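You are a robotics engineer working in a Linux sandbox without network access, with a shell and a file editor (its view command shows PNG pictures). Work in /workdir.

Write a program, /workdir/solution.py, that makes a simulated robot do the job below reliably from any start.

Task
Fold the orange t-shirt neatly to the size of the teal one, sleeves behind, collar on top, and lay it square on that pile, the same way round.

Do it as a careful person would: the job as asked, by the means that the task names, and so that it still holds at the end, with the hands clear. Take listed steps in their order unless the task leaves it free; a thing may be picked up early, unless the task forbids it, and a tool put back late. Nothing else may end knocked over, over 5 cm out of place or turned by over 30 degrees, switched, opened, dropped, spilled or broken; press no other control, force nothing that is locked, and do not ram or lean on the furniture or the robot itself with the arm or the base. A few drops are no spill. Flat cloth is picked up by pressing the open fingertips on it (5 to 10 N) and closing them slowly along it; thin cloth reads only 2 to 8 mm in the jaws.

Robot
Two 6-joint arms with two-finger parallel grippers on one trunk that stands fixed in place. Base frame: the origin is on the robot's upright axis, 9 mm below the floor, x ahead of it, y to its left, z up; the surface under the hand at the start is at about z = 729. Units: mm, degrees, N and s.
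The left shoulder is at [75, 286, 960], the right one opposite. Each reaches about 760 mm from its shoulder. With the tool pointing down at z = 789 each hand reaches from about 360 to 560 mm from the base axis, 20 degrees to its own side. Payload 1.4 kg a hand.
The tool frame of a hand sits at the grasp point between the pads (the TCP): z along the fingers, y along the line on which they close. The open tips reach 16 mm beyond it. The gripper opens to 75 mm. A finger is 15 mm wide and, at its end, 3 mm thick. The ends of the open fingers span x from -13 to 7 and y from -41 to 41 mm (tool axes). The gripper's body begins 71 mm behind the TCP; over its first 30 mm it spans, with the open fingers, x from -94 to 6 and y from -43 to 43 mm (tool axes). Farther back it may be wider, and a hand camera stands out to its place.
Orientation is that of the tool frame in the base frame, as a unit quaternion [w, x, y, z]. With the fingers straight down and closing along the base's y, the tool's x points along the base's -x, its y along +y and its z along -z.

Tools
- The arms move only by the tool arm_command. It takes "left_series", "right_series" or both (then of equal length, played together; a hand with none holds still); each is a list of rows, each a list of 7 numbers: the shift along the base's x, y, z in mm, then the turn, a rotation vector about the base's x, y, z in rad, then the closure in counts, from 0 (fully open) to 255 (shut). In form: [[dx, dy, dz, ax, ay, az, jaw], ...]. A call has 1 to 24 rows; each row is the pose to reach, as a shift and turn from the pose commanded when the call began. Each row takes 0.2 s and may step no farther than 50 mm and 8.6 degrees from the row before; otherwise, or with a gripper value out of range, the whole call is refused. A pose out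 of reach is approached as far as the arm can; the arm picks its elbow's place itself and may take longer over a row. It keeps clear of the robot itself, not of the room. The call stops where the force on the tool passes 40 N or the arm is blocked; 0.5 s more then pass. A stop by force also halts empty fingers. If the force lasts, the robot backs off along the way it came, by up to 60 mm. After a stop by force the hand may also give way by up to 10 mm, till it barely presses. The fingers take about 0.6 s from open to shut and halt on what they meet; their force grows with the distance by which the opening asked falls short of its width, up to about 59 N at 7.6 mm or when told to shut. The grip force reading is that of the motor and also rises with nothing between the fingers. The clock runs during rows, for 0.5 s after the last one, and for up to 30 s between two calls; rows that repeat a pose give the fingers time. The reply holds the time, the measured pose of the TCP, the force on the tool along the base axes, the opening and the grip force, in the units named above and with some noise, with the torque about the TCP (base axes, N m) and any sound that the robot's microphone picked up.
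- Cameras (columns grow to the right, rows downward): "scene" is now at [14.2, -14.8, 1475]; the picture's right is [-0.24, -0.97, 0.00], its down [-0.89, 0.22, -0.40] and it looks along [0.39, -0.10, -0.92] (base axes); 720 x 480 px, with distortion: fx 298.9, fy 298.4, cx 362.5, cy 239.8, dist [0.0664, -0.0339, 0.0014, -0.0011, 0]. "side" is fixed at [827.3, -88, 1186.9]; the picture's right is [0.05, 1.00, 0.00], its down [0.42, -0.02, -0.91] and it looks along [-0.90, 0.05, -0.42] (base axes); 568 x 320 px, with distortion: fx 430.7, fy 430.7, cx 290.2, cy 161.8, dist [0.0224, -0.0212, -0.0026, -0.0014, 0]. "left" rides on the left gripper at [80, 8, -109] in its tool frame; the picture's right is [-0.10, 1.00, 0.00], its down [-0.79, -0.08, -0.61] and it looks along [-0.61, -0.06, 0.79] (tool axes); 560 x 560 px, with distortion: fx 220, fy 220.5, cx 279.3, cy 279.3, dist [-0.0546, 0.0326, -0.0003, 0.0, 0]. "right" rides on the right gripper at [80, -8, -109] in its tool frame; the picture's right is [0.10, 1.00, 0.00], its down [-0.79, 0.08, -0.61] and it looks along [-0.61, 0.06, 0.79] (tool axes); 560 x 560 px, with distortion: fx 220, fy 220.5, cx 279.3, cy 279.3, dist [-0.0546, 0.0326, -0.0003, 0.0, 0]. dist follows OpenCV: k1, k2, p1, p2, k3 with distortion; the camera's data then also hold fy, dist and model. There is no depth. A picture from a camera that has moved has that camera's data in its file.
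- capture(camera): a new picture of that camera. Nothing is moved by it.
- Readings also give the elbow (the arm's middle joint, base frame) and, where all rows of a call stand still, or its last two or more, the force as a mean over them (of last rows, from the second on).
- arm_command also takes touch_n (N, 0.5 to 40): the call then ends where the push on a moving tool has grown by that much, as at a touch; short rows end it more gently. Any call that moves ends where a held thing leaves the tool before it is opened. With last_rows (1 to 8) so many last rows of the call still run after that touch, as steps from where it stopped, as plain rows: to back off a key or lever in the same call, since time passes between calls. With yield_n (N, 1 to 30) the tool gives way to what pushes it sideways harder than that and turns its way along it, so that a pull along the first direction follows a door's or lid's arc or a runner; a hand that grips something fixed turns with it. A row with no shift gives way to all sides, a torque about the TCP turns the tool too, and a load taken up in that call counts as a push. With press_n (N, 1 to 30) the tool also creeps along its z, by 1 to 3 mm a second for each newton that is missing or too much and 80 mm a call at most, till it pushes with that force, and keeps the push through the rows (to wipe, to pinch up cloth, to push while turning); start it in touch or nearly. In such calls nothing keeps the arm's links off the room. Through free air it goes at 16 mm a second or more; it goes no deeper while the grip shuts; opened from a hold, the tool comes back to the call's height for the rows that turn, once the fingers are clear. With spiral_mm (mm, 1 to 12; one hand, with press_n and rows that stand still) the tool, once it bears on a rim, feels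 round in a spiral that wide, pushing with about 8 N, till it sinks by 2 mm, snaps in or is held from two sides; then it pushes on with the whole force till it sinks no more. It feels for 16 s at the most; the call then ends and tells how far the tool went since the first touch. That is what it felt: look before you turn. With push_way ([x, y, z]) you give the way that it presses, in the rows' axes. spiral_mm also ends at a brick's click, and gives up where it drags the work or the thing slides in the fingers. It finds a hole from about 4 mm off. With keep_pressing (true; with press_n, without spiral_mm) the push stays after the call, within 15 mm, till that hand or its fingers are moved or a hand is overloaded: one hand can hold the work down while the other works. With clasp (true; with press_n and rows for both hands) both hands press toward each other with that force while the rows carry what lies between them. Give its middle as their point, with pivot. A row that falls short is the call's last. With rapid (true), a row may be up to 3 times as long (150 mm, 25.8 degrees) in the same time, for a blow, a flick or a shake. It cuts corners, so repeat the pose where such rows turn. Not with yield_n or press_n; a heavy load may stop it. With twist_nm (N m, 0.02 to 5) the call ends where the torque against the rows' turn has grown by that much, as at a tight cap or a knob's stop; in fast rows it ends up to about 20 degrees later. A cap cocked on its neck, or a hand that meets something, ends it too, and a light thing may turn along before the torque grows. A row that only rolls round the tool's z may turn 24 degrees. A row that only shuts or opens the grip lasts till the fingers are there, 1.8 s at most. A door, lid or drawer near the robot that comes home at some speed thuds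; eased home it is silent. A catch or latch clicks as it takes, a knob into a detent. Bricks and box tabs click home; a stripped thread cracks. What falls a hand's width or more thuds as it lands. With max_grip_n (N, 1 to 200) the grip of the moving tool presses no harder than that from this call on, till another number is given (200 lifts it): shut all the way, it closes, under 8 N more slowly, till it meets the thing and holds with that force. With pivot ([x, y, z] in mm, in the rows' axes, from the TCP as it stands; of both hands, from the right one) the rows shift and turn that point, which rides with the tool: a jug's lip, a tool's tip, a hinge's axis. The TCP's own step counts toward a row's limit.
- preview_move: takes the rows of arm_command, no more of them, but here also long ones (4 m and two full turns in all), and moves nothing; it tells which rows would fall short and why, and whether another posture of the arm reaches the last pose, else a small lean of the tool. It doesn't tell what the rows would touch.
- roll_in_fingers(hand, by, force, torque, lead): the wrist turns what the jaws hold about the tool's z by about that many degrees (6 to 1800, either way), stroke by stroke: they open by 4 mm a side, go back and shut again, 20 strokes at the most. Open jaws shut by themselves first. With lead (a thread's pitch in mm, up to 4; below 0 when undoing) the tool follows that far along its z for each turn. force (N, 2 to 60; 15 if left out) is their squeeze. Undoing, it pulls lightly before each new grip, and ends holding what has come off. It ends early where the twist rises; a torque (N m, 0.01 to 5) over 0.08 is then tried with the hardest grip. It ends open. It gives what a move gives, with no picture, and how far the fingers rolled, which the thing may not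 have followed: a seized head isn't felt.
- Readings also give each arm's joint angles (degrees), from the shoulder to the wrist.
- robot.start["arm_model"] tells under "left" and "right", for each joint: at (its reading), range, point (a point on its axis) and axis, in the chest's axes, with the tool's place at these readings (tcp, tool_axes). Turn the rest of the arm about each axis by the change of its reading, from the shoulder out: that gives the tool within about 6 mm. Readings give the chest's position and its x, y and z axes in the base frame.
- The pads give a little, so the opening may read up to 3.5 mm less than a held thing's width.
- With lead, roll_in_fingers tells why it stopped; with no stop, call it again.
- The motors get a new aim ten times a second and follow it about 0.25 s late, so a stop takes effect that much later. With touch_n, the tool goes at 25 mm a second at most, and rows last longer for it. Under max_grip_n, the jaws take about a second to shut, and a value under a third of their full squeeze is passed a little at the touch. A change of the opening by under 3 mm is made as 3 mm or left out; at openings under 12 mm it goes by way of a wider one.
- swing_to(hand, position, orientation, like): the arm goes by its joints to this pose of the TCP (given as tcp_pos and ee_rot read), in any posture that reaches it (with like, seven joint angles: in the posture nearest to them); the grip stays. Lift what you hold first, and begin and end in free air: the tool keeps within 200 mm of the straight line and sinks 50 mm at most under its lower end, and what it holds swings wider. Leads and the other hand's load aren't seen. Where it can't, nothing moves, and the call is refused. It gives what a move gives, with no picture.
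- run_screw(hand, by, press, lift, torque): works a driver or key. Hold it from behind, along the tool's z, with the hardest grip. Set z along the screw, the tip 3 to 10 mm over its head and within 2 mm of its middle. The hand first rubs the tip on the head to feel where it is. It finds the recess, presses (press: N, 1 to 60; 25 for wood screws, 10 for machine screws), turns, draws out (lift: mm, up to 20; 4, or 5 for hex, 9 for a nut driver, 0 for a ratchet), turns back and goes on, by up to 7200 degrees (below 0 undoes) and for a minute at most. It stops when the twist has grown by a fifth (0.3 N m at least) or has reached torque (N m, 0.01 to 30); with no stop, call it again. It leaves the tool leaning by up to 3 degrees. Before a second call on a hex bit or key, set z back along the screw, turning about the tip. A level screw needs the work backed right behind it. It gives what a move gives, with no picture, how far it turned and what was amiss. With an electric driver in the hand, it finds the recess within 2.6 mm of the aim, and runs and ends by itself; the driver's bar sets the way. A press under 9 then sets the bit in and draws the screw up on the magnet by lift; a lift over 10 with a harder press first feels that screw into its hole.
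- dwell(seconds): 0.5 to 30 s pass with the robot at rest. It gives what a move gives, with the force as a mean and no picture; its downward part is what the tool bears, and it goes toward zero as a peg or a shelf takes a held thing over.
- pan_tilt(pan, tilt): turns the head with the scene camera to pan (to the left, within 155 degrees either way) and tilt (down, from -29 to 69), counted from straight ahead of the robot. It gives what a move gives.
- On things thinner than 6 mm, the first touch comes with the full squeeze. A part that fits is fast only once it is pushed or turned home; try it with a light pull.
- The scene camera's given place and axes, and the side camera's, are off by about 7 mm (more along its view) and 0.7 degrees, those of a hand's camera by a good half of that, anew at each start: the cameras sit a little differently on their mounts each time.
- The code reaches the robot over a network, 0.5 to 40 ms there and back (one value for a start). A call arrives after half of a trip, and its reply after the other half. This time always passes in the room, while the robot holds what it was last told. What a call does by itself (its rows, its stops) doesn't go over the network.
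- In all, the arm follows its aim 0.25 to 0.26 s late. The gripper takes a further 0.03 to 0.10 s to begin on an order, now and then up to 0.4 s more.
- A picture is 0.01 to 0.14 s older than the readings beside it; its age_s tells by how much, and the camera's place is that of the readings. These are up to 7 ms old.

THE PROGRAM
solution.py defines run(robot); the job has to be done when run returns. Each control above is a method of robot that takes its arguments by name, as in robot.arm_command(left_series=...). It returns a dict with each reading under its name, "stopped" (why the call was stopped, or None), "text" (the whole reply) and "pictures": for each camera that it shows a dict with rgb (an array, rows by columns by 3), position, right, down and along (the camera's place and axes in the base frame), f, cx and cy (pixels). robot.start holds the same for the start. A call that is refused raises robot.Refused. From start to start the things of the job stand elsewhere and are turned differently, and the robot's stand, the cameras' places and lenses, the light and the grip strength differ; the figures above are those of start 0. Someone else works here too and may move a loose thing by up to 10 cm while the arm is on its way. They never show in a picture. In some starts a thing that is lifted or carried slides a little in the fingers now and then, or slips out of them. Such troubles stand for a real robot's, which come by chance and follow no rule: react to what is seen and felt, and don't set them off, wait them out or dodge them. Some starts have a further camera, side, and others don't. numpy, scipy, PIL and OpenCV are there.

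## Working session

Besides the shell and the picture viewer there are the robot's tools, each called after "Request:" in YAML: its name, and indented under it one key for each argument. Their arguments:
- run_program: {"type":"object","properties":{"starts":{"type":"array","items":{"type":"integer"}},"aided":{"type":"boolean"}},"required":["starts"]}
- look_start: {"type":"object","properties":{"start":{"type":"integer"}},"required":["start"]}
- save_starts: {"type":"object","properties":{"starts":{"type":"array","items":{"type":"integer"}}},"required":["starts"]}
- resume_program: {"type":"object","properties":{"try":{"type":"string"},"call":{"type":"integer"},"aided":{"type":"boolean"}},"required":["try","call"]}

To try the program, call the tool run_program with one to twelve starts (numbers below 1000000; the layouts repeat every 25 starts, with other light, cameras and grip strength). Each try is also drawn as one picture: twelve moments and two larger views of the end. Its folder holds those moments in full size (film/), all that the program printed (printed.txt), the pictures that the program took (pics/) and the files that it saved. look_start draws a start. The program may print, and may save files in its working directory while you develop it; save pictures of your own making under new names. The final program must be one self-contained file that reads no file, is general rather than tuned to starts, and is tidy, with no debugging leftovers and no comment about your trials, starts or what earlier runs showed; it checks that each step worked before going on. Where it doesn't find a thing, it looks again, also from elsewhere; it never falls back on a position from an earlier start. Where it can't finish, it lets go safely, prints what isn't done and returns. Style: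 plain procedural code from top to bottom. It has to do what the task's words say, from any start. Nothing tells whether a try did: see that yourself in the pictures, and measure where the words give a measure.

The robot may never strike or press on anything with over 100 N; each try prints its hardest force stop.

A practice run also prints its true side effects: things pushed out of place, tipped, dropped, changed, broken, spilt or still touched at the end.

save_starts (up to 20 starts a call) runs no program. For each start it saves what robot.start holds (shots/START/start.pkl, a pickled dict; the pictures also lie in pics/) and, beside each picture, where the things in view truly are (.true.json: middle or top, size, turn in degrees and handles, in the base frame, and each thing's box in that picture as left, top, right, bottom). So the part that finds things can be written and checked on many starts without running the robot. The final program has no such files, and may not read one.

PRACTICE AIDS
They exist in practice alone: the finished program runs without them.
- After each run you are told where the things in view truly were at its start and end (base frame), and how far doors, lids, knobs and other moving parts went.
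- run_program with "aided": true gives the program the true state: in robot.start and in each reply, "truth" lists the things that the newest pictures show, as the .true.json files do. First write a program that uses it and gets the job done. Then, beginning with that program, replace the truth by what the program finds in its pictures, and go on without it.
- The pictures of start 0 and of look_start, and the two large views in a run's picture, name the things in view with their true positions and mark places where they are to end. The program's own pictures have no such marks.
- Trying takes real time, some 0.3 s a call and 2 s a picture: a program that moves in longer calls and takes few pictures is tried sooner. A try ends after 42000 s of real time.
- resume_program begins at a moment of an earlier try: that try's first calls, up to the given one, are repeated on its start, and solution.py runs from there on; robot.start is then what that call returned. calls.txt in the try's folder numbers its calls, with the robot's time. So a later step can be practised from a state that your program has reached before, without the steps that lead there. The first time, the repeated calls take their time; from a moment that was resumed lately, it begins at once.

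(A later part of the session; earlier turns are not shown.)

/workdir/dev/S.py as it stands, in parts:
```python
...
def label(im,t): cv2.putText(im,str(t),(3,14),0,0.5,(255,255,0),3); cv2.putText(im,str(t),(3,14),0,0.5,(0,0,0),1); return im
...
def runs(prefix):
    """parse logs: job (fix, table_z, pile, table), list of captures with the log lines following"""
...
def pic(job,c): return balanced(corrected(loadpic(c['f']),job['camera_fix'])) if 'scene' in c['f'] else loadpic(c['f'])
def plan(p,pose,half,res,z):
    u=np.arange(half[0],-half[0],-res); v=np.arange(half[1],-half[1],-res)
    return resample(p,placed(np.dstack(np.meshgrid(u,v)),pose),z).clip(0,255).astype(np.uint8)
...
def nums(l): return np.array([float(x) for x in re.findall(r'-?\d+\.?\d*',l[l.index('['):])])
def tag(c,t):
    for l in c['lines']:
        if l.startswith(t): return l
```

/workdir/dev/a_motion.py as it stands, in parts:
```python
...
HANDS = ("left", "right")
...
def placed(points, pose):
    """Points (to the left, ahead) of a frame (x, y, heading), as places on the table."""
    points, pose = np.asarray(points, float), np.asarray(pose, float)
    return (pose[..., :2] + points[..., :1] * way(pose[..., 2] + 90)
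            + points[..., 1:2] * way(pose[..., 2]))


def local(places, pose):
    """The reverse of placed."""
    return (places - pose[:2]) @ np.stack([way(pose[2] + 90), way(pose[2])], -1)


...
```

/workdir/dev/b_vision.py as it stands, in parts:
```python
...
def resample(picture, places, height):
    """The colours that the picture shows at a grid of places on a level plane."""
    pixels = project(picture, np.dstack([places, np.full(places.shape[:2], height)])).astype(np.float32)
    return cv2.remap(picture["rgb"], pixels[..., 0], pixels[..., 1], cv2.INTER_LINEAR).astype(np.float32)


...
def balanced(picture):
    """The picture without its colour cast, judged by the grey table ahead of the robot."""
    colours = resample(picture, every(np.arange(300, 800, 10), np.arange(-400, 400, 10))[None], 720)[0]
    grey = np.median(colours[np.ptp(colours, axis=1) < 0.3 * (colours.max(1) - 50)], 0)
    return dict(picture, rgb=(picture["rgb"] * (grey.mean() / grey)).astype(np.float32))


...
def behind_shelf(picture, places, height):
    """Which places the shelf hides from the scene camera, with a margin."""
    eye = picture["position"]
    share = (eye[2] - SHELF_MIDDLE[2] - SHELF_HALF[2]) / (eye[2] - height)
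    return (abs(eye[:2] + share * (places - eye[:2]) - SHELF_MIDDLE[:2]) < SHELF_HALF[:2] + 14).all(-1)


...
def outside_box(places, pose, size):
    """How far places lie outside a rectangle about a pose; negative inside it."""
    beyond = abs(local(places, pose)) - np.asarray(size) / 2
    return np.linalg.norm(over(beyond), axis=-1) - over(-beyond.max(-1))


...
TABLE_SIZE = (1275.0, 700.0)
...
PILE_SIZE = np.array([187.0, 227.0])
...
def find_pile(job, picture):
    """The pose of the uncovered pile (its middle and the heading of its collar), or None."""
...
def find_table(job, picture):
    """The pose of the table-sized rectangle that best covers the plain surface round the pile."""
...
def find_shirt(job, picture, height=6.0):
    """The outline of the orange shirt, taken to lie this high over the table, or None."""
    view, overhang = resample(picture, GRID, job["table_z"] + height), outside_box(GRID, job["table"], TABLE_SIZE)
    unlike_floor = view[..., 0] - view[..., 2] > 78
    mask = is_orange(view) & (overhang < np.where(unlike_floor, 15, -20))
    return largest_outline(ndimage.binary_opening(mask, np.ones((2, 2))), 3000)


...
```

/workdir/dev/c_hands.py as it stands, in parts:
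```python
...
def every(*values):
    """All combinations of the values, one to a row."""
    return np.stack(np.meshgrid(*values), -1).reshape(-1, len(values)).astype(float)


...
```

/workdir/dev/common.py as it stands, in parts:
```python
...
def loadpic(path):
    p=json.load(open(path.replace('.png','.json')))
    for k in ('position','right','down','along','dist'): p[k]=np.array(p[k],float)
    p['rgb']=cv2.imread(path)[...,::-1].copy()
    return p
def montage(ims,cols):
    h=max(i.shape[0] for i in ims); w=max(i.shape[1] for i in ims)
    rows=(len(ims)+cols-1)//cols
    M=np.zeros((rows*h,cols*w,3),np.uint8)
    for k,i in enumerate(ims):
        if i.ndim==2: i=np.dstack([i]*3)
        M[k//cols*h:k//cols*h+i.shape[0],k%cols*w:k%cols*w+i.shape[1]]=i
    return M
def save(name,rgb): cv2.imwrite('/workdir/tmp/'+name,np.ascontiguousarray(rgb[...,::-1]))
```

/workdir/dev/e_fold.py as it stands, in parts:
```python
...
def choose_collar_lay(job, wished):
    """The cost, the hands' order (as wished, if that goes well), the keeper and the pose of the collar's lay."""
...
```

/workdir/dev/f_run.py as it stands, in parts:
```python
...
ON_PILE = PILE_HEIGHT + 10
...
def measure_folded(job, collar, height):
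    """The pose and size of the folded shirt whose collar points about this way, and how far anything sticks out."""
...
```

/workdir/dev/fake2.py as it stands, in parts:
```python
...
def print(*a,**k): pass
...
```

```bash
cd /workdir/dev; cat story.py; cat draws.py; cat zoom.py; cat S.py; cat edit.py; python3 story.py 080 719 713; cat ../runs/080_start719/calls.txt | tail -42 | tr '\n' ';'
```

```text
"""story.py RUN START z [first last step]: plan views of an unaided run's scene pictures"""
exec(open('S.py').read())
fs=sorted(glob.glob(f'/workdir/runs/{sys.argv[1]}_start{sys.argv[2]}/pics/*scene.png'),key=lambda f:int(os.path.basename(f).split('_')[0]))
a=[int(x) for x in sys.argv[4:]] or [12,999,1]; ims=[]
for f in fs[slice(*a)]:
    ims.append(label(plan(loadpic(f),[500,-90,0],(480,330),7,float(sys.argv[3])).copy(),os.path.basename(f).split('_')[0]))
print(len(fs)); save('m.png',montage(ims,11))
"""draws.py "[(run,start,z),...]": packet pictures beside/on the pile in unaided runs"""
exec(open('S.py').read())
ims=[]; N=150
for r,n,z in eval(sys.argv[1]):
    fs=sorted(glob.glob(f'/workdir/runs/{r:03d}_start{n}/pics/*scene.png'),key=lambda f:int(os.path.basename(f).split('_')[0]))[1:]
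    j={'table_z':z,'pile':None}; P0=balanced(loadpic(fs[0])); j['pile']=find_pile(j,P0); j['table']=find_table(j,P0); S=[]; last=-9; pile=j['pile']
    for f in fs[14:]:
        k=int(os.path.basename(f).split('_')[0]); new=k-last>1; last=k
        if not new: continue
        P=balanced(loadpic(f)); o=find_shirt(j,P,20)
        if o is None: continue
        (c,(a,b),_)=cv2.minAreaRect(o.astype(np.float32))
        if not(160<min(a,b) and max(a,b)<290 and cv2.contourArea(o.astype(np.float32))>.74*a*b): S.append(None); continue
        t=is_teal(resample(P,GRID[::3,::3],z+34)).sum()*36
        if t>22000: pile=find_pile(dict(j,pile=pile),P); pile=j['pile'] if pile is None else pile
        S.append((k,P,o.mean(0),t<22000,pile))
    for i,s in enumerate(S):
        nx=S[i+1] if i+1<len(S) else None
        if s and i and S[i-1] and (s[3] or (nx and nx[3]) ):
            k,P,c,on,pile=s; h=ON_PILE if on else 12; see_shirt=lambda job,h:(find_shirt(job,P,h),P); f,size,jut=measure_folded(j,pile[2],h); m=pose_miss(f,pile)
            im=plan(P,pile if on else np.r_[f[:2],pile[2]],(160,160),320/N,z+h)[:N,:N].copy(); q=lambda v:tuple((N/2+np.array(v)*N/320).astype(int).tolist())
            if on: cv2.rectangle(im,q((-94.5,-114.5)),q((94.5,114.5)),(0,0,255)); cv2.putText(im,'%d,%d,%d c%d'%(*m.round(),collar_offset(P,shifted(f,(0,size[1]/2)),z+56)),(30,95),0,.4,(0,0,0))
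            cv2.putText(im,'%dx%d j%d'%(*size,jut),(30,80),0,.4,(0,0,0)); ims.append(label(im,'%d #%d +%d'%(n,k,k-S[i-1][0])))
save('m.png',montage(ims,10))
"""zoom.py "[(run,start,z,[picture numbers]),...]" size cols"""
exec(open('S.py').read())
ims=[]; N=int(sys.argv[2])
for r,n,z,ks in eval(sys.argv[1]):
    fs={int(os.path.basename(f).split('_')[0]):f for f in glob.glob(f'/workdir/runs/{r:03d}_start{n}/pics/*scene.png')}; K=sorted(fs)
    j={'table_z':z,'pile':None}; P0=balanced(loadpic(fs[K[1]])); j['pile']=find_pile(j,P0); j['table']=find_table(j,P0)
    for k in K:
        if k in ks and k-1 not in fs:
            P=balanced(loadpic(fs[k])); o=find_shirt(j,P,8)
            if o is not None: ims.append(label(plan(P,np.r_[(o.min(0)+o.max(0))/2,0],(260,260),520/N,z+8)[:N,:N].copy(),'%d #%d'%(n,k)))
save('m.png',montage(ims,int(sys.argv[3])))
import glob,pickle,json,sys
from common import montage,save,loadpic
for f in sorted(glob.glob('/workdir/dev/[a-f]_*.py')): exec(compile(open(f).read(),f,'exec'))
np.set_printoptions(precision=1,suppress=True,linewidth=200)
def surveys():
    for d in sorted(glob.glob('/workdir/runs/015_*'),key=lambda d:int(d.split('start')[1])):
        s=pickle.load(open(d+'/survey.pkl','rb')); s['n']=int(d.split('start')[1]); s['T']={t['name']:t for t in s['truth']}
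        s['table']=s['T']['orange t-shirt']['own_corners'][2][2]-1; s['p']=corrected(s['pic'],s['fix']); yield s
def upright(im,sc=1): return cv2.resize(np.ascontiguousarray(im.transpose(1,0,2)[::-1,::-1]).clip(0,255).astype(np.uint8),None,fx=sc,fy=sc,interpolation=cv2.INTER_AREA)
def cells(P): return np.round((np.asarray(P)-CORNER)/CELL).astype(np.int32)
def label(im,t): cv2.putText(im,str(t),(3,14),0,0.5,(255,255,0),3); cv2.putText(im,str(t),(3,14),0,0.5,(0,0,0),1); return im
import os
if os.path.exists('/workdir/tmp/m.png'): os.remove('/workdir/tmp/m.png')
import re
def runs(prefix):
    """parse logs: job (fix, table_z, pile, table), list of captures with the log lines following"""
    for d in sorted(glob.glob(f'/workdir/runs/{prefix}*'),key=lambda d:(d.split('_start')[0],int(d.split('start')[1]))):
        if not os.path.exists(d+'/log.txt'): continue
        fs=[f for f in sorted(glob.glob(d+'/pics/*.png')) if not os.path.basename(f).startswith('000')]
        if not glob.glob(d+'/pics/000_*'): fs=fs[len(fs)-len(re.findall(r'^#\d+ capture',open(d+'/log.txt').read(),re.M)):]
        caps=[]; job={'n':int(d.split('start')[1]),'dir':d,'caps':caps,'camera_fix':np.zeros(6),'table_z':725.}
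        for l in open(d+'/log.txt'):
            l=l.rstrip()
            if re.match(r'#\d+ capture',l):
                t=l.split(' ',3)[3] if len(l.split(' ',3))>3 else ''
                caps.append({'f':fs[len(caps)] if len(caps)<len(fs) else None,'truth':eval(t) if t.strip() else None,'lines':[],'call':int(l.split()[0][1:])})
            elif l.startswith(('None ','SURVEY ')):
                v=[float(x) for x in re.findall(r'-?\d+\.?\d*',l)]
                job.update(table_z=v[0],pile=np.array(v[1:4]),table=np.array(v[4:7]),camera_fix=np.array(v[7:13]))
            elif caps: caps[-1]['lines'].append(l)
        job['steps']=[c for c in caps if any(l.startswith('STEP') for l in c['lines'])]
        yield job
def pic(job,c): return balanced(corrected(loadpic(c['f']),job['camera_fix'])) if 'scene' in c['f'] else loadpic(c['f'])
def plan(p,pose,half,res,z):
    u=np.arange(half[0],-half[0],-res); v=np.arange(half[1],-half[1],-res)
    return resample(p,placed(np.dstack(np.meshgrid(u,v)),pose),z).clip(0,255).astype(np.uint8)
def box(pose,size): return placed(np.array([[1,1],[1,-1],[-1,-1],[-1,1]])*np.array(size)/2,pose)
def draw_layout(j,n,polys=(),res=5):
    im=np.full((int(1000/res),int(1500/res),3),255,np.uint8); px=lambda P:np.round(np.stack([750-np.asarray(P)[...,1],950-np.asarray(P)[...,0]],-1)/res).astype(np.int32)
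    cv2.fillPoly(im,[px(box(j['table'],TABLE_SIZE))],(215,215,215)); cv2.fillPoly(im,[px(placed(FOLDED_SHAPE,j['pile']))],(40,190,180))
    cv2.polylines(im,[px(box([-50,0,0],(840,400)))],True,(0,0,0))
    for h in HANDS: cv2.circle(im,px(BASE[h][:2]).tolist(),int(620/res),(140,140,255))
    for P,c in polys: cv2.polylines(im,[px(P)],True,c,1,cv2.LINE_AA)
    return label(im,n)
def nums(l): return np.array([float(x) for x in re.findall(r'-?\d+\.?\d*',l[l.index('['):])])
def tag(c,t):
    for l in c['lines']:
        if l.startswith(t): return l
import re,glob
def replace_def(name,new):
    """replace a top-level function in whichever part holds it"""
    for f in sorted(glob.glob('/workdir/dev/[a-f]_*.py')):
        s=open(f).read(); m=re.search(r'^def %s\(.*?(?=^\S|\Z)'%name,s,re.S|re.M)
        if m:
            new=new.strip('\n'); tail='\n\n\n' if m.end()<len(s) else '\n'
            open(f,'w').write(s[:m.start()]+(new+tail if new else '')+s[m.end():]); return
    raise KeyError(name)
def sub(old,new):
    hits=[f for f in sorted(glob.glob('/workdir/dev/[a-f]_*.py')) for _ in range(open(f).read().count(old))]
    assert len(hits)==1,(len(hits),old)
    s=open(hits[0]).read(); open(hits[0],'w').write(s.replace(old,new))
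38
113 190.8 s capture;114 194.8 s arm_command;115 196.0 s arm_command;116 197.7 s arm_command;117 203.3 s arm_command;118 206.7 s arm_command;119 207.5 s arm_command;120 208.7 s arm_command;121 212.6 s arm_command;122 217.8 s arm_command;123 217.8 s capture;124 218.9 s arm_command;125 220.3 s arm_command;126 221.8 s arm_command;127 223.0 s arm_command;128 223.0 s capture;129 226.0 s arm_command;130 227.3 s arm_command;131 228.8 s arm_command;132 229.9 s arm_command;133 231.8 s arm_command;134 233.6 s arm_command;135 236.3 s arm_command;136 236.4 s capture;137 237.9 s pan_tilt;138 237.9 s capture;139 239.9 s pan_tilt;140 239.9 s capture;141 241.5 s pan_tilt;142 241.5 s capture;143 243.4 s pan_tilt;144 243.4 s capture;145 246.2 s pan_tilt;146 246.2 s capture;147 247.1 s arm_command;148 248.7 s arm_command;149 249.8 s arm_command;150 255.9 s arm_command;151 258.0 s arm_command;152 258.9 s arm_command;153 260.6 s arm_command;154 263.2 s arm_command;
```

View /workdir/tmp/m.png

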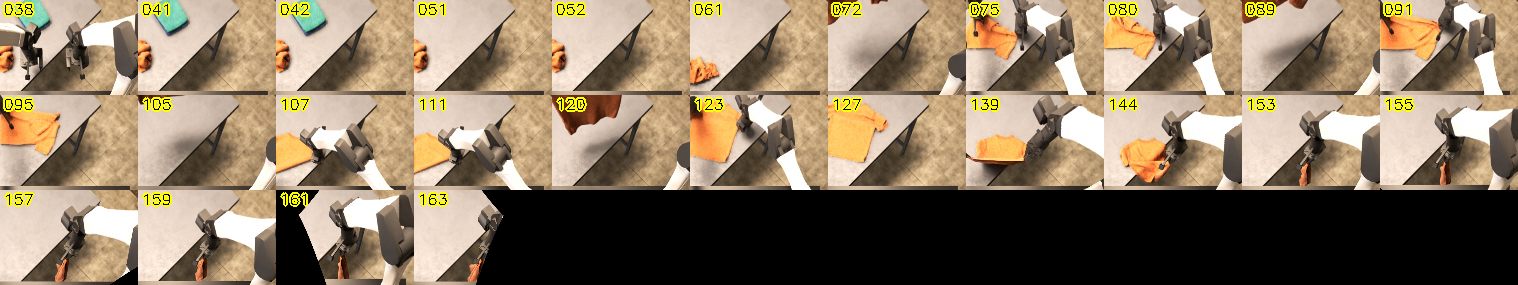

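```bash
cd /workdir/dev; cat > t46.py <<'EOF'
exec(open('S.py').read())
ims=[]
for k in (127,139,144,153):
    f=glob.glob(f'/workdir/runs/080_start719/pics/{k}_scene.png')[0]
    ims.append(label(plan(balanced(loadpic(f)),[420,150,0],(450,400),1.6,713.).copy(),k))
save('m.png',montage(ims,2))
EOF
python3 t46.py; cat fake2.py; cat smoke.py | head -60
```

```text
"""dry run of the folding steps on a kinematic robot with synthetic outlines"""
exec(open('S.py').read())
L=pickle.load(open('layouts.pkl','rb')); _print=print
def print(*a,**k): pass
class R:
    def __init__(r): r.p={h:(*pose_for(h,[SIDE[h]*62,0,100,70,0,0]),32) for h in HANDS}; r.reset()
    def reset(r): r.room=999; r.lim=99; r.dev=0
    def rep(r):
        d={'text':'','stopped':None}
        for h,(p,Rm,g) in r.p.items():
            x,y,z,w=Rotation.from_matrix(Rm).as_quat(); d.update({h+'_tcp_pos':p,h+'_ee_rot':[w,x,y,z],h+'_wrist_force':[0,0,8],h+'_grip_width':max(g,7)})
        return d
    def arm_command(r,rapid=False,**k):
        B={h:arm_balls(h,*r.p[h][:2]) for h in HANDS}
        for h in HANDS:
            if h+'_series' in k:
                rows=np.array(k[h+'_series']); p,Rm,g=r.p[h]; Rs=Rotation.from_rotvec(rows[:,3:6]).as_matrix()@Rm
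                jr=joint_room(h,p+rows[:,:3],Rs); r.lim=min(r.lim,jr.min()); B[h]=arm_balls(h,p+rows[:,:3],Rs); r.p[h]=(p+rows[-1,:3],Rs[-1],75*(1-rows[-1,6]/255))
        r.room=min(r.room,room_between(*B.values()).min()); return r.rep()
def dense(P): P=np.asarray(P,float); return np.vstack([np.linspace(a,b,int(np.linalg.norm(a-b)/2)+2)[:-1] for a,b in zip(P,np.roll(P,-1,0))])
top=[(0,-12),(29,-9),(47,0),(62,-15)]; FULL=top+[(140,-40),(252,-93),(198,-177),(150,-172),(151,-428)]; NARROW=top+[(90,-23),(84,-428)]
def shape(a,b): return np.vstack([a,np.array(b)[::-1]*[-1,1]])
W={}
see_shirt=lambda job,h=0:(dense(placed(W["shape"],W["pose"])),None); seq=lambda *a:0
_slide=slide
def slide(job,marks,poses,height=8,push=.3):
    _slide(job,marks,poses,height,push); W['n']+=1 if push<1 else 10
    if push<1: W['pose']=poses[-1]
see_pile=lambda job:(job['pile'],None); look=lambda j:0; stray_teal=collar_offset=lambda *a:0
_d=draw_onto_pile
def draw_onto_pile(job,*a): _d(job,*a); W['pose']=shifted(job['pile'],(15,15) if len(a[-1])>4 else (0,0)); return True
_cg=choose_grips
def choose_grips(*a): r=_cg(*a); W['c'].append(int(r[0])); return r
_lg=let_go
def let_go(job,hands,*a): W['t']=[int(np.degrees(np.arccos(-.99999*job['aim'][h][1][2,2]))) for h in hands]; _lg(job,hands,*a)
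def rep(n): _print('| %s c%s r%.0f j%.0f'%(n,W['c'][:2],r.room,r.lim),end=' '); r.reset(); W['c']=[]
see_shirt=lambda job,h=0:(dense(placed(W["shape"],W["pose"])),{'position':np.array([14,0,1475.])}); collar_mark=lambda *a:.3
_ls=lay_side
def lay_side(job,grips,hands,side,b):
    _ls(job,grips,hands,side,b); rep('S1'+'ta'[hands!=HANDS]); W.update(shape=shape(*[FULL,NARROW][::side]),pose=np.r_[placed([-side*230,90],b),b[2]-side*95]); return True
for n in eval(sys.argv[1]):
    r=R(); job=dict(L[n],robot=r,reply=r.rep(),aim=dict(r.p),adrift=set(),misses=0,plans=None,home=L[n]['pile']); W.update(c=[],n=0)
    _,hands,keeper,a=cheapest((cost+choose_side_lay(job,hands,keeper,FRONT)[0]+150*(hands!=HANDS),hands,keeper,pose) for (hands,keeper),(cost,pose) in plan_lays(job)[0].items())
    _print('%2d'%n,'ta'[hands!=HANDS],keeper[0],end=' ')
    grips=choose_grips(job,{h:(placed([s*145,-310],a),a[2]-s*45) for h,s in zip(hands,(1,-1))},.3)[1]; W['c']=[]
    for h in HANDS: r.p[h]=job['aim'][h]=stance_at(above(job,grips[h][0],220),grips[h][1],0)
    W.update(shape=shape(FULL,FULL),pose=np.r_[placed([0,-25],a),a[2]]); lay=fold_first_side(job,grips,hands,keeper,a,FRONT if hands==HANDS else BACK)
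    col=lay and fold_second_side(job,*lay); rep('S2')
    W.update(shape=shape(NARROW,NARROW)); f=col and fold_in_half(job,W['pose'][2]); rep('H')
    if f is not None: W.update(shape=FOLDED_SHAPE,pose=np.r_[placed([0,-345],W["pose"]),f],n=0); _print(W["pose"].astype(int),end=""); _print(lay_on_pile(job,f),W['n'],end=''); push_home(job); rep('T')
    _print(flush=True)
"""dry run of the folding steps on a kinematic robot with synthetic outlines"""
exec(open('S.py').read())
L=pickle.load(open('layouts.pkl','rb')); _print=print
def print(*a,**k): pass
class R:
    def __init__(r): r.p={h:(*pose_for(h,[SIDE[h]*62,0,100,70,0,0]),32) for h in HANDS}; r.reset()
    def reset(r): r.room=999; r.lim=99; r.dev=0
    def rep(r):
        d={'text':'','stopped':None}
        for h,(p,Rm,g) in r.p.items():
            x,y,z,w=Rotation.from_matrix(Rm).as_quat(); d.update({h+'_tcp_pos':p,h+'_ee_rot':[w,x,y,z],h+'_wrist_force':[0,0,8],h+'_grip_width':max(g,2)})
        return d
    def arm_command(r,rapid=False,**k):
        B={h:arm_balls(h,*r.p[h][:2]) for h in HANDS}
        for h in HANDS:
            if h+'_series' in k:
                rows=np.array(k[h+'_series']); p,Rm,g=r.p[h]; Rs=Rotation.from_rotvec(rows[:,3:6]).as_matrix()@Rm
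                r.lim=min(r.lim,joint_room(h,p+rows[:,:3],Rs).min()); B[h]=arm_balls(h,p+rows[:,:3],Rs); r.p[h]=(p+rows[-1,:3],Rs[-1],75*(1-rows[-1,6]/255))
        r.room=min(r.room,room_between(*B.values()).min()); return r.rep()
def dense(P): P=np.asarray(P,float); return np.vstack([np.linspace(a,b,int(np.linalg.norm(a-b)/2)+2)[:-1] for a,b in zip(P,np.roll(P,-1,0))])
top=[(0,-12),(29,-9),(47,0),(62,-15)]; FULL=top+[(140,-40),(252,-93),(198,-177),(150,-172),(151,-428)]; NARROW=top+[(90,-23),(84,-428)]
def shape(a,b): return np.vstack([a,np.array(b)[::-1]*[-1,1]])
W={}
see_shirt=lambda job,h=0:(dense(placed(W["shape"],W["pose"])),None); seq=lambda *a:0
_slide=slide
def slide(job,marks,poses): _slide(job,marks,poses); W['pose']=poses[-1]; W['n']+=1
_cg=choose_grips
def choose_grips(*a): r=_cg(*a); W['c'].append(int(r[0])); return r
_lg=let_go
def let_go(job,hands,*a): W['t']=[int(np.degrees(np.arccos(-.99999*job['aim'][h][1][2,2]))) for h in hands]; _lg(job,hands,*a)
def rep(n): _print('| %s c%s r%.0f j%.0f t%s'%(n,W['c'][:2],r.room,r.lim,W.get('t')),end=' '); r.reset(); W['c']=[]

look=lambda j:0; stray_teal=collar_offset=lambda *a:0; collar_mark=lambda *a:0.8; hanging_outline=lambda j,s:pickle.load(open('hang_outlines.pkl','rb'))[0][1]
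_lt=lift_taut
def lift_taut(*a): _lt(*a); return 290
r=R(); job=dict(L[0],robot=r,reply=r.rep(),aim=dict(r.p),adrift=set(),misses=0,keepers=[],down=None,plans=None,home=L[0]['pile']); W.update(c=[],n=0,shape=shape(FULL,FULL),pose=np.array([720,0,0.]))
see_shirt=lambda job,h=0:(dense(placed(W["shape"],W["pose"])),{'position':np.array([14,0,1475.])})
o=see_shirt(job)[0]; g=corner_grips(job,o*.5+[200,0]); pinch(job,g); lay_open(job,g,lift_taut(job,g,480)); _print(shut_hands(job),job['down']); let_go(job,HANDS)
draw_nearer(job,o); h=shut_hands(job)[0]; W.update(shape=np.array([(30,0),(40,300),(0,420),(-40,300),(-30,0.)]),pose=np.r_[job['aim'][h][0][:2],job['down']]); _print(W['pose']); rep('trail'); take_by_hem(job); rep('low'); _print(shut_hands(job),job['keepers']); let_go(job,HANDS)
W.update(shape=shape(FULL,FULL),pose=np.array([760,0,0.])); job['down']=180; hold=take_by_hem(job); _print({h:g[0] for h,g in hold[0].items()}); W['pose']=plan_lays(job)[0][HANDS,'left'][1]
_print(lay_collar(job,*hold)); set_down(job); take_off_pile(job); lies_neatly(job,0); _print('ok')
```

View /workdir/tmp/m.png

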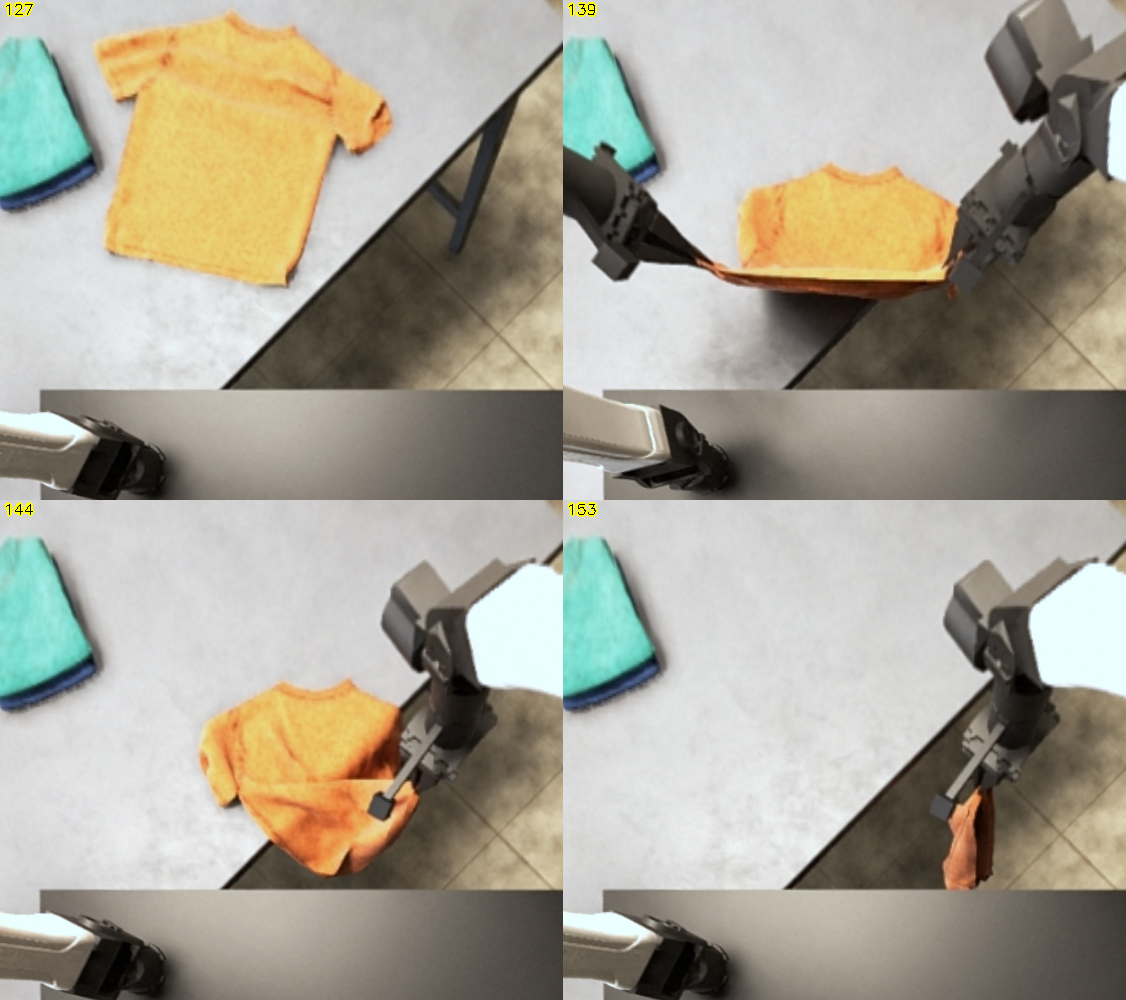

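```bash
cd /workdir/dev; cat > t47.py <<'EOF'
exec(open('S.py').read())
L=pickle.load(open('layouts.pkl','rb'))
for n in sorted(L):
    job=dict(L[n],plans=None,home=L[n]['pile'])
    c,hands,keeper,pose=choose_collar_lay(job,HANDS)
    j2=dict(job,pile=np.zeros(3),plans=None); c2,h2,k2,p2=choose_collar_lay(j2,HANDS)
    pts=every([-120,0,120],[-200,-280])
    print(n,job['table'].round(),'%4d'%c,hands[0][0],keeper[0],pose,outside_box(placed(pts,pose),job['table'],TABLE_SIZE).round().astype(int),'| nopile %4d'%c2,h2[0][0],k2[0],p2,outside_box(placed(pts,p2),job['table'],TABLE_SIZE).round().astype(int))
EOF
python3 t47.py
```

```text
0 [468. -84.  -1.]   41 l l [560. -20.   0.] [-243 -241 -239 -163 -161 -159] | nopile   41 l l [560. -20.   0.] [-243 -241 -239 -163 -161 -159]
1 [488. -81. -39.]   41 l r [560.  20.   0.] [-262 -187 -111 -200 -125  -49] | nopile   41 l l [560. -20.   0.] [-288 -212 -137 -225 -150  -74]
2 [580.   6. -39.]  109 l r [580.  80.   5.] [-243 -160  -76 -185 -102  -19] | nopile   41 l l [560. -20.   0.] [-271 -195 -120 -209 -133  -58]
3 [ 477. -126.   -2.]   41 l r [560.  20.   0.] [-232 -228 -223 -152 -148 -143] | nopile   41 l l [560. -20.   0.] [-233 -229 -225 -153 -149 -145]
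4 [ 642. -142.    3.]   41 l r [560.  20.   0.] [-71 -77 -83   9   3  -3] | nopile   41 l r [560.  20.   0.] [-71 -77 -83   9   3  -3]
5 [590. -83.   3.]   41 l r [560.  20.   0.] [-120 -126 -132  -40  -46  -53] | nopile   41 l l [560. -20.   0.] [-118 -124 -130  -38  -44  -51]
6 [632. -25. -40.]  178 l r [580.  40.   0.] [-192 -115  -38 -131  -54   24] | nopile   45 l l [560. -20.   0.] [-215 -138  -61 -154  -77    0]
7 [538. -92.  -3.]   44 l r [560.  20.   0.] [-173 -166 -160  -93  -87  -80] | nopile   41 l l [560. -20.   0.] [-175 -169 -162  -95  -89  -82]
8 [ 424. -211.  -46.]   41 l l [560. -20.   0.] [-255 -169  -82 -199 -113  -27] | nopile   41 l l [560. -20.   0.] [-255 -169  -82 -199 -113  -27]
9 [580. -82. -47.]   67 l r [580.  40.   0.] [-212 -124  -36 -157  -69   18] | nopile   45 l l [560. -20.   0.] [-242 -154  -67 -187 -100  -12]
10 [ 492. -316.  -43.]  134 l l [580. -80.  -5.] [-170  -96  -22 -107  -33   41] | nopile   95 l l [580. -80.  -5.] [-170  -96  -22 -107  -33   41]
11 [677. -52. -40.]  156 l l [580. -40.   0.] [-192 -115  -37 -130  -53   24] | nopile   53 l l [580. -40.   0.] [-192 -115  -37 -130  -53   24]
12 [523. 155.  -3.]  860 r r [ 360.  240. -180.] [-323 -317 -311 -244 -237 -231] | nopile   41 l l [560. -20.   0.] [-203 -197 -190 -123 -117 -111]
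13 [ 488. -129.  -45.]   41 l l [560. -20.   0.] [-268 -183  -98 -211 -126  -41] | nopile   41 l l [560. -20.   0.] [-268 -183  -98 -211 -126  -41]
14 [ 469. -222.   -1.]   41 l l [560. -20.   0.] [-239 -237 -235 -159 -157 -155] | nopile   41 l l [560. -20.   0.] [-239 -237 -235 -159 -157 -155]
15 [ 556. -268.   -6.]   41 l l [560. -20.   0.] [-142 -129 -117  -62  -50  -37] | nopile   41 l l [560. -20.   0.] [-142 -129 -117  -62  -50  -37]
16 [531. 174.  40.]  523 r r [340.  80. 175.] [-331 -284 -199 -274 -341 -256] | nopile   45 l r [560.  20.   0.] [ -43 -120 -197   19  -58 -136]
17 [ 567. -114.  -48.]  204 l r [580.  60.   5.] [-205 -109  -13 -157  -61   35] | nopile   45 l l [560. -20.   0.] [-231 -142  -52 -177  -88    1]
18 [518. -46.  -6.]   52 l r [560.  40.   0.] [-197 -184 -172 -117 -105  -92] | nopile   41 l l [560. -20.   0.] [-203 -191 -178 -124 -111  -98]
19 [544. 362.  47.] 1219 r r [ 380.  220. -180.] [-342 -271 -183 -287 -325 -237] | nopile  502 l r [600. 120.   0.] [  13  -75 -162   68  -20 -108]
20 [488. 236.  51.]  880 r r [ 340.  120. -180.] [-314 -292 -199 -264 -343 -249] | nopile   53 l r [580.  40.   0.] [ -36 -130 -223   14  -79 -172]
21 [595. 188.  -4.]  192 l r [560. 140.  10.] [-153 -124  -95  -76  -47  -18] | nopile   41 l l [560. -20.   0.] [-138 -130 -122  -59  -50  -42]
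22 [ 514. -194.   -1.]   41 l l [560. -20.   0.] [-195 -193 -191 -115 -113 -111] | nopile   41 l l [560. -20.   0.] [-195 -193 -191 -115 -113 -111]
23 [ 639. -187.    0.]   44 l l [560. -20.   0.] [-71 -71 -71   9   9   9] | nopile   44 l l [560. -20.   0.] [-71 -71 -71   9   9   9]
24 [ 442. -199.  -43.]   41 l l [560. -20.   0.] [-249 -168  -86 -191 -109  -27] | nopile   41 l l [560. -20.   0.] [-249 -168  -86 -191 -109  -27]
112 [ 553. -348.  -49.]  848 l l [ 580. -160.    0.] [-185  -94   -4 -132  -42   49] | nopile  506 l l [ 580. -160.    0.] [-185  -94   -4 -132  -42   49]
308 [541. -52.   0.]   41 l r [560.  20.   0.] [-169 -169 -169  -89  -89  -89] | nopile   41 l l [560. -20.   0.] [-169 -169 -169  -89  -89  -89]
315 [ 560. -154.  -51.]   69 l l [560. -40.   0.] [-229 -135  -42 -178  -85    8] | nopile   52 l l [560. -40.   0.] [-229 -135  -42 -178  -85    8]
352 [579.   6. -39.]  108 l r [580.  80.   5.] [-244 -160  -77 -186 -103  -20] | nopile   41 l l [560. -20.   0.] [-272 -196 -121 -210 -134  -59]
356 [635. -29. -41.]  194 l r [580.  40.   0.] [-191 -112  -34 -131  -52   27] | nopile   45 l l [560. -20.   0.] [-215 -137  -58 -155  -76    3]
359 [565. -76. -46.]   60 l r [560.  40.   0.] [-210 -124  -38 -155  -68   18] | nopile   41 l l [560. -20.   0.] [-254 -167  -81 -198 -112  -25]
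360 [ 498. -309.  -43.]  134 l l [580. -80.  -5.] [-170  -96  -22 -107  -33   41] | nopile   95 l l [580. -80.  -5.] [-170  -96  -22 -107  -33   41]
361 [ 617. -149.  -41.]  198 l l [580. -60.  -5.] [-172 -102  -31 -107  -37   34] | nopile   59 l l [580. -60.  -5.] [-172 -102  -31 -107  -37   34]
362 [525. 155.  -3.]  860 r r [ 360.  240. -180.] [-326 -319 -313 -246 -239 -233] | nopile   41 l l [560. -20.   0.] [-201 -195 -188 -121 -115 -108]
363 [ 499. -121.  -45.]   41 l l [560. -20.   0.] [-265 -180  -95 -208 -123  -39] | nopile   41 l l [560. -20.   0.] [-265 -180  -95 -208 -123  -39]
366 [552. 178.  41.]  520 r r [360. 100. 170.] [-327 -280 -187 -277 -330 -237] | nopile   52 l r [560.  40.   0.] [ -36 -115 -193   24  -54 -133]
367 [ 713. -123.  -48.] 2398 l l [560. -60. -10.] [-116  -43   31  -53   20   94] | nopile  143 l l [ 580. -100.   -5.] [-179  -97  -15 -120  -39   43]
369 [540. 359.  46.] 1180 r r [ 380.  220. -180.] [-336 -278 -191 -280 -333 -247] | nopile  396 l r [600. 120.   0.] [   6  -81 -167   61  -25 -111]
370 [489. 245.  52.]  934 r r [ 340.  120. -180.] [-322 -283 -189 -273 -332 -238] | nopile   59 l r [580.  60.   5.] [ -36 -124 -212   18  -70 -157]
374 [ 449. -195.  -43.]   41 l l [560. -20.   0.] [-247 -165  -83 -189 -107  -25] | nopile   41 l l [560. -20.   0.] [-247 -165  -83 -189 -107  -25]
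```

```bash
cd /workdir/dev; diff -q e_fold.py bak/r80/e_fold.py; diff -q f_run.py bak/r80/f_run.py; cat > t48.py <<'EOF'
"""open sleeve tip after each side lay in debug runs"""
exec(open('S.py').read())
import builtins
rows=[]; ims=[]
for pre in ('075','076','077','078'):
  for j in runs(pre):
    for i,c in enumerate(j['caps']):
        l=tag(c,'PLAN S1')
        if l and tag(c,'PLAN face') and any(x.startswith('>> fold_second_side') for x in c['lines']):
            v=nums(l); side=int(np.sign(v[-2])); mid=v[:3]; neck=np.r_[placed([-side*60,210],mid),mid[2]]
            P=pic(j,c); o=find_shirt(j,P); pts=local(o,neck)*[side,1]; tip=pts[np.argmax(pts@[1,.45])]
            m=np.zeros((300,200),np.uint8); cv2.fillPoly(m,[np.round(pts*[1,-1]-[155,0]).astype(np.int32)],1)
            rows.append((tip[0],tip[1],m.sum(),pre,j['n'],v[3:7].round()))
            ims.append((m.sum(),label(plan(P,mid,(230,250),2.4,j['table_z']+6).copy(),'%d %d %d'%(j['n'],tip[0],m.sum()))))
for r in sorted(rows,key=lambda r:r[2]): print('%.0f %.0f %d'%r[:3],*r[3:])
ims.sort(key=lambda x:x[0]); save('m.png',montage([i for _,i in ims[:14]],7))
EOF
python3 t48.py
```

```text
221 -152 5477 075 429 [ 96. 101. 105. 109.]
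224 -151 5816 076 455 [90. 91. 91. 95.]
224 -126 6060 078 503 [92. 88. 90. 83.]
226 -123 6256 075 434 [101.  96.  89.  76.]
228 -131 6393 078 594 [ 99. 102. 101. 104.]
231 -128 6562 075 427 [95. 91. 91. 88.]
231 -136 6741 077 481 [ 91.  94.  98. 111.]
227 -125 6835 078 511 [101. 103. 108. 106.]
234 -119 7105 075 434 [116. 102.  96.  86.]
233 -121 7155 075 442 [103.  91.  85.  68.]
232 -126 7187 078 544 [ 86.  88.  93. 100.]
234 -124 7401 075 429 [96. 94. 91. 92.]
235 -133 7415 076 454 [ 94. 104. 105. 111.]
235 -113 7553 076 470 [102. 106. 107.  99.]
237 -125 7613 077 484 [109. 102.  97.  84.]
239 -120 7652 077 499 [94. 89. 84. 81.]
236 -126 7749 077 477 [103. 103.  99.  86.]
238 -114 7751 077 499 [98. 96. 94. 80.]
238 -119 7751 078 510 [99. 95. 95. 83.]
236 -118 7875 075 446 [98. 95. 91. 83.]
240 -128 7901 075 441 [ 99. 103. 103.  95.]
240 -121 7963 078 619 [89. 88. 89. 74.]
240 -128 8007 075 441 [101. 104. 105.  96.]
241 -112 8069 078 524 [97. 95. 92. 86.]
239 -111 8082 078 513 [92. 88. 82. 70.]
242 -120 8296 076 468 [91. 93. 90. 84.]
235 -123 8324 077 476 [97. 98. 98. 91.]
243 -114 8431 075 445 [104. 105. 106.  98.]
236 -110 8539 078 521 [92. 95. 96. 87.]
243 -104 8547 078 500 [98. 93. 85. 68.]
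239 -101 8592 076 465 [106. 103.  96.  78.]
243 -118 8601 076 471 [86. 85. 81. 60.]
242 -109 8840 075 449 [96. 93. 88. 66.]
239 -94 8857 075 438 [89. 83. 82. 47.]
243 -108 8860 078 569 [92. 94. 98. 90.]
241 -114 8905 077 495 [96. 96. 95. 86.]
241 -114 9064 076 455 [104. 100.  96.  82.]
244 -108 9089 076 464 [96. 91. 87. 69.]
241 -111 9092 075 445 [93. 94. 91. 79.]
243 -109 9101 075 435 [95. 91. 85. 69.]
244 -114 9107 076 468 [94. 91. 86. 73.]
243 -113 9132 076 466 [ 99. 102. 100.  88.]
243 -116 9355 077 487 [97. 98. 98. 85.]
243 -112 9536 077 492 [106.  99.  86.  67.]
247 -113 9776 076 457 [95. 96. 97. 80.]
236 -96 9803 076 472 [89. 83. 74. 48.]
245 -106 10215 077 483 [91. 85. 84. 75.]
250 -112 10269 075 437 [100.  97.  95.  81.]
249 -113 10433 077 491 [93. 93. 94. 81.]
251 -94 11238 077 488 [84. 77. 66. 47.]
```

View /workdir/tmp/m.png

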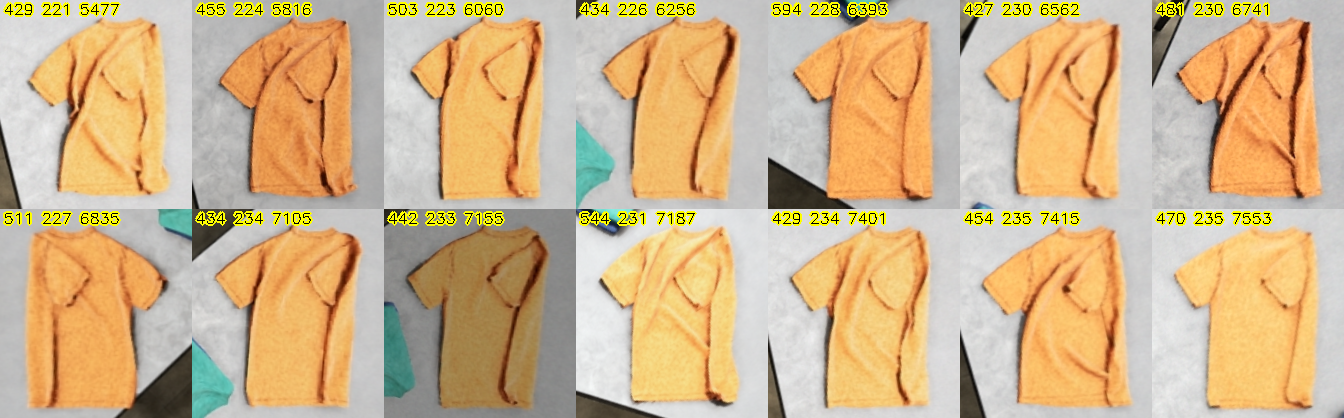

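```bash
cd /workdir/dev; cat > t49.py <<'EOF'
"""collect top views of the shirt on the pile (debug runs: at each lies_neatly; unaided: the last picture)"""
exec(open('S.py').read())
import builtins
def print(*a,**k): pass
out=[]
def grab(j,P,name,top=None):
    global see_shirt
    see_shirt=lambda job,h:(find_shirt(job,P,h),P)
    f,size,jut=measure_folded(j,j['pile'][2],ON_PILE)
    out.append(dict(name=name,P=dict(P,rgb=P['rgb'].astype(np.float16)),f=f,size=size,jut=jut,z=j['table_z'],top=top))
for pre in ('075','076','077','078'):
  for j in runs(pre):
    C=j['caps']
    for i,c in enumerate(C):
        l=tag(c,'CLOSE')
        if l:
            c0=C[i-1]; j['pile']=nums(l)[:3]
            grab(j,pic(j,c0),str(j['n']),c0['truth'] and c0['truth'][3]-j['table_z'])
for r,Z in (('079',{n:722 for n in range(700,723,2)}),('080',{701:731,703:720,705:725,707:720,709:725,711:729,713:723,715:723,717:726,721:724,723:723})):
  for n,z in Z.items():
    fs=sorted(glob.glob(f'/workdir/runs/{r}_start{n}/pics/*scene.png'),key=lambda f:int(os.path.basename(f).split('_')[0]))[1:]
    j={'table_z':z,'pile':None}; P=balanced(loadpic(fs[-1])); P0=balanced(loadpic(fs[0])); j['pile']=find_pile(j,P0); j['table']=find_table(j,P0)
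    grab(j,P,str(n))
pickle.dump(out,open('/tmp/tops.pkl','wb')); builtins.print(len(out))
EOF
python3 t49.py; cat > t50.py <<'EOF'
exec(open('S.py').read())
T=pickle.load(open('/tmp/tops.pkl','rb')); ims=[]
def creases(picture,folded,size,height):
    points=np.dstack(np.meshgrid(*(np.arange(18-h,h-18,2.0) for h in size/2)))
    places=placed(points,folded)
    light=np.log(resample(picture,places,height)[...,1:].sum(-1)+10)
    seen=~behind_shelf(picture,places,height)&(np.linalg.norm((points-[0,size[1]/2])/[62,80],axis=-1)>1)
    w=seen.astype(np.float32)
    fine,wide=(cv2.GaussianBlur(light*w,(0,0),s)/(cv2.GaussianBlur(w,(0,0),s)+1e-6) for s in (1.5,10))
    return np.percentile(abs(fine-wide)[seen],98)
for t in T:
    if abs(t['size']-PILE_SIZE).max()>24 or t['jut']>16: continue
    P=dict(t['P'],rgb=t['P']['rgb'].astype(np.float32)); s=creases(P,t['f'],t['size'],t['z']+ON_PILE+6)
    ims.append((s,label(plan(P,t['f'],(125,135),1.7,t['z']+ON_PILE).copy(),'%s %.2f %s'%(t['name'],s,t['top'] and int(t['top'])))))
ims.sort(key=lambda x:-x[0]); print(np.round([100*s for s,_ in ims])); save('m.png',montage([i for _,i in ims[:36]],9))
EOF
python3 t50.py
```

```text
80
[43. 34. 33. 26. 26. 25. 20. 19. 19. 19. 17. 15. 14. 14. 14. 14. 14. 14. 14. 14. 13. 13. 13. 13. 13. 12. 12. 12. 12. 12. 12. 12. 12. 11. 11. 11. 11. 11. 11. 11. 10. 10. 10. 10. 10. 10. 10. 10. 10.
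 10. 10. 10.  9.  9.  9.  9.  9.  9.  9.  9.  9.  9.  8.  8.  8.  8.  8.  8.  8.  8.  7.  7.  7.  7.  7.  7.  7.  7.  6.]
```

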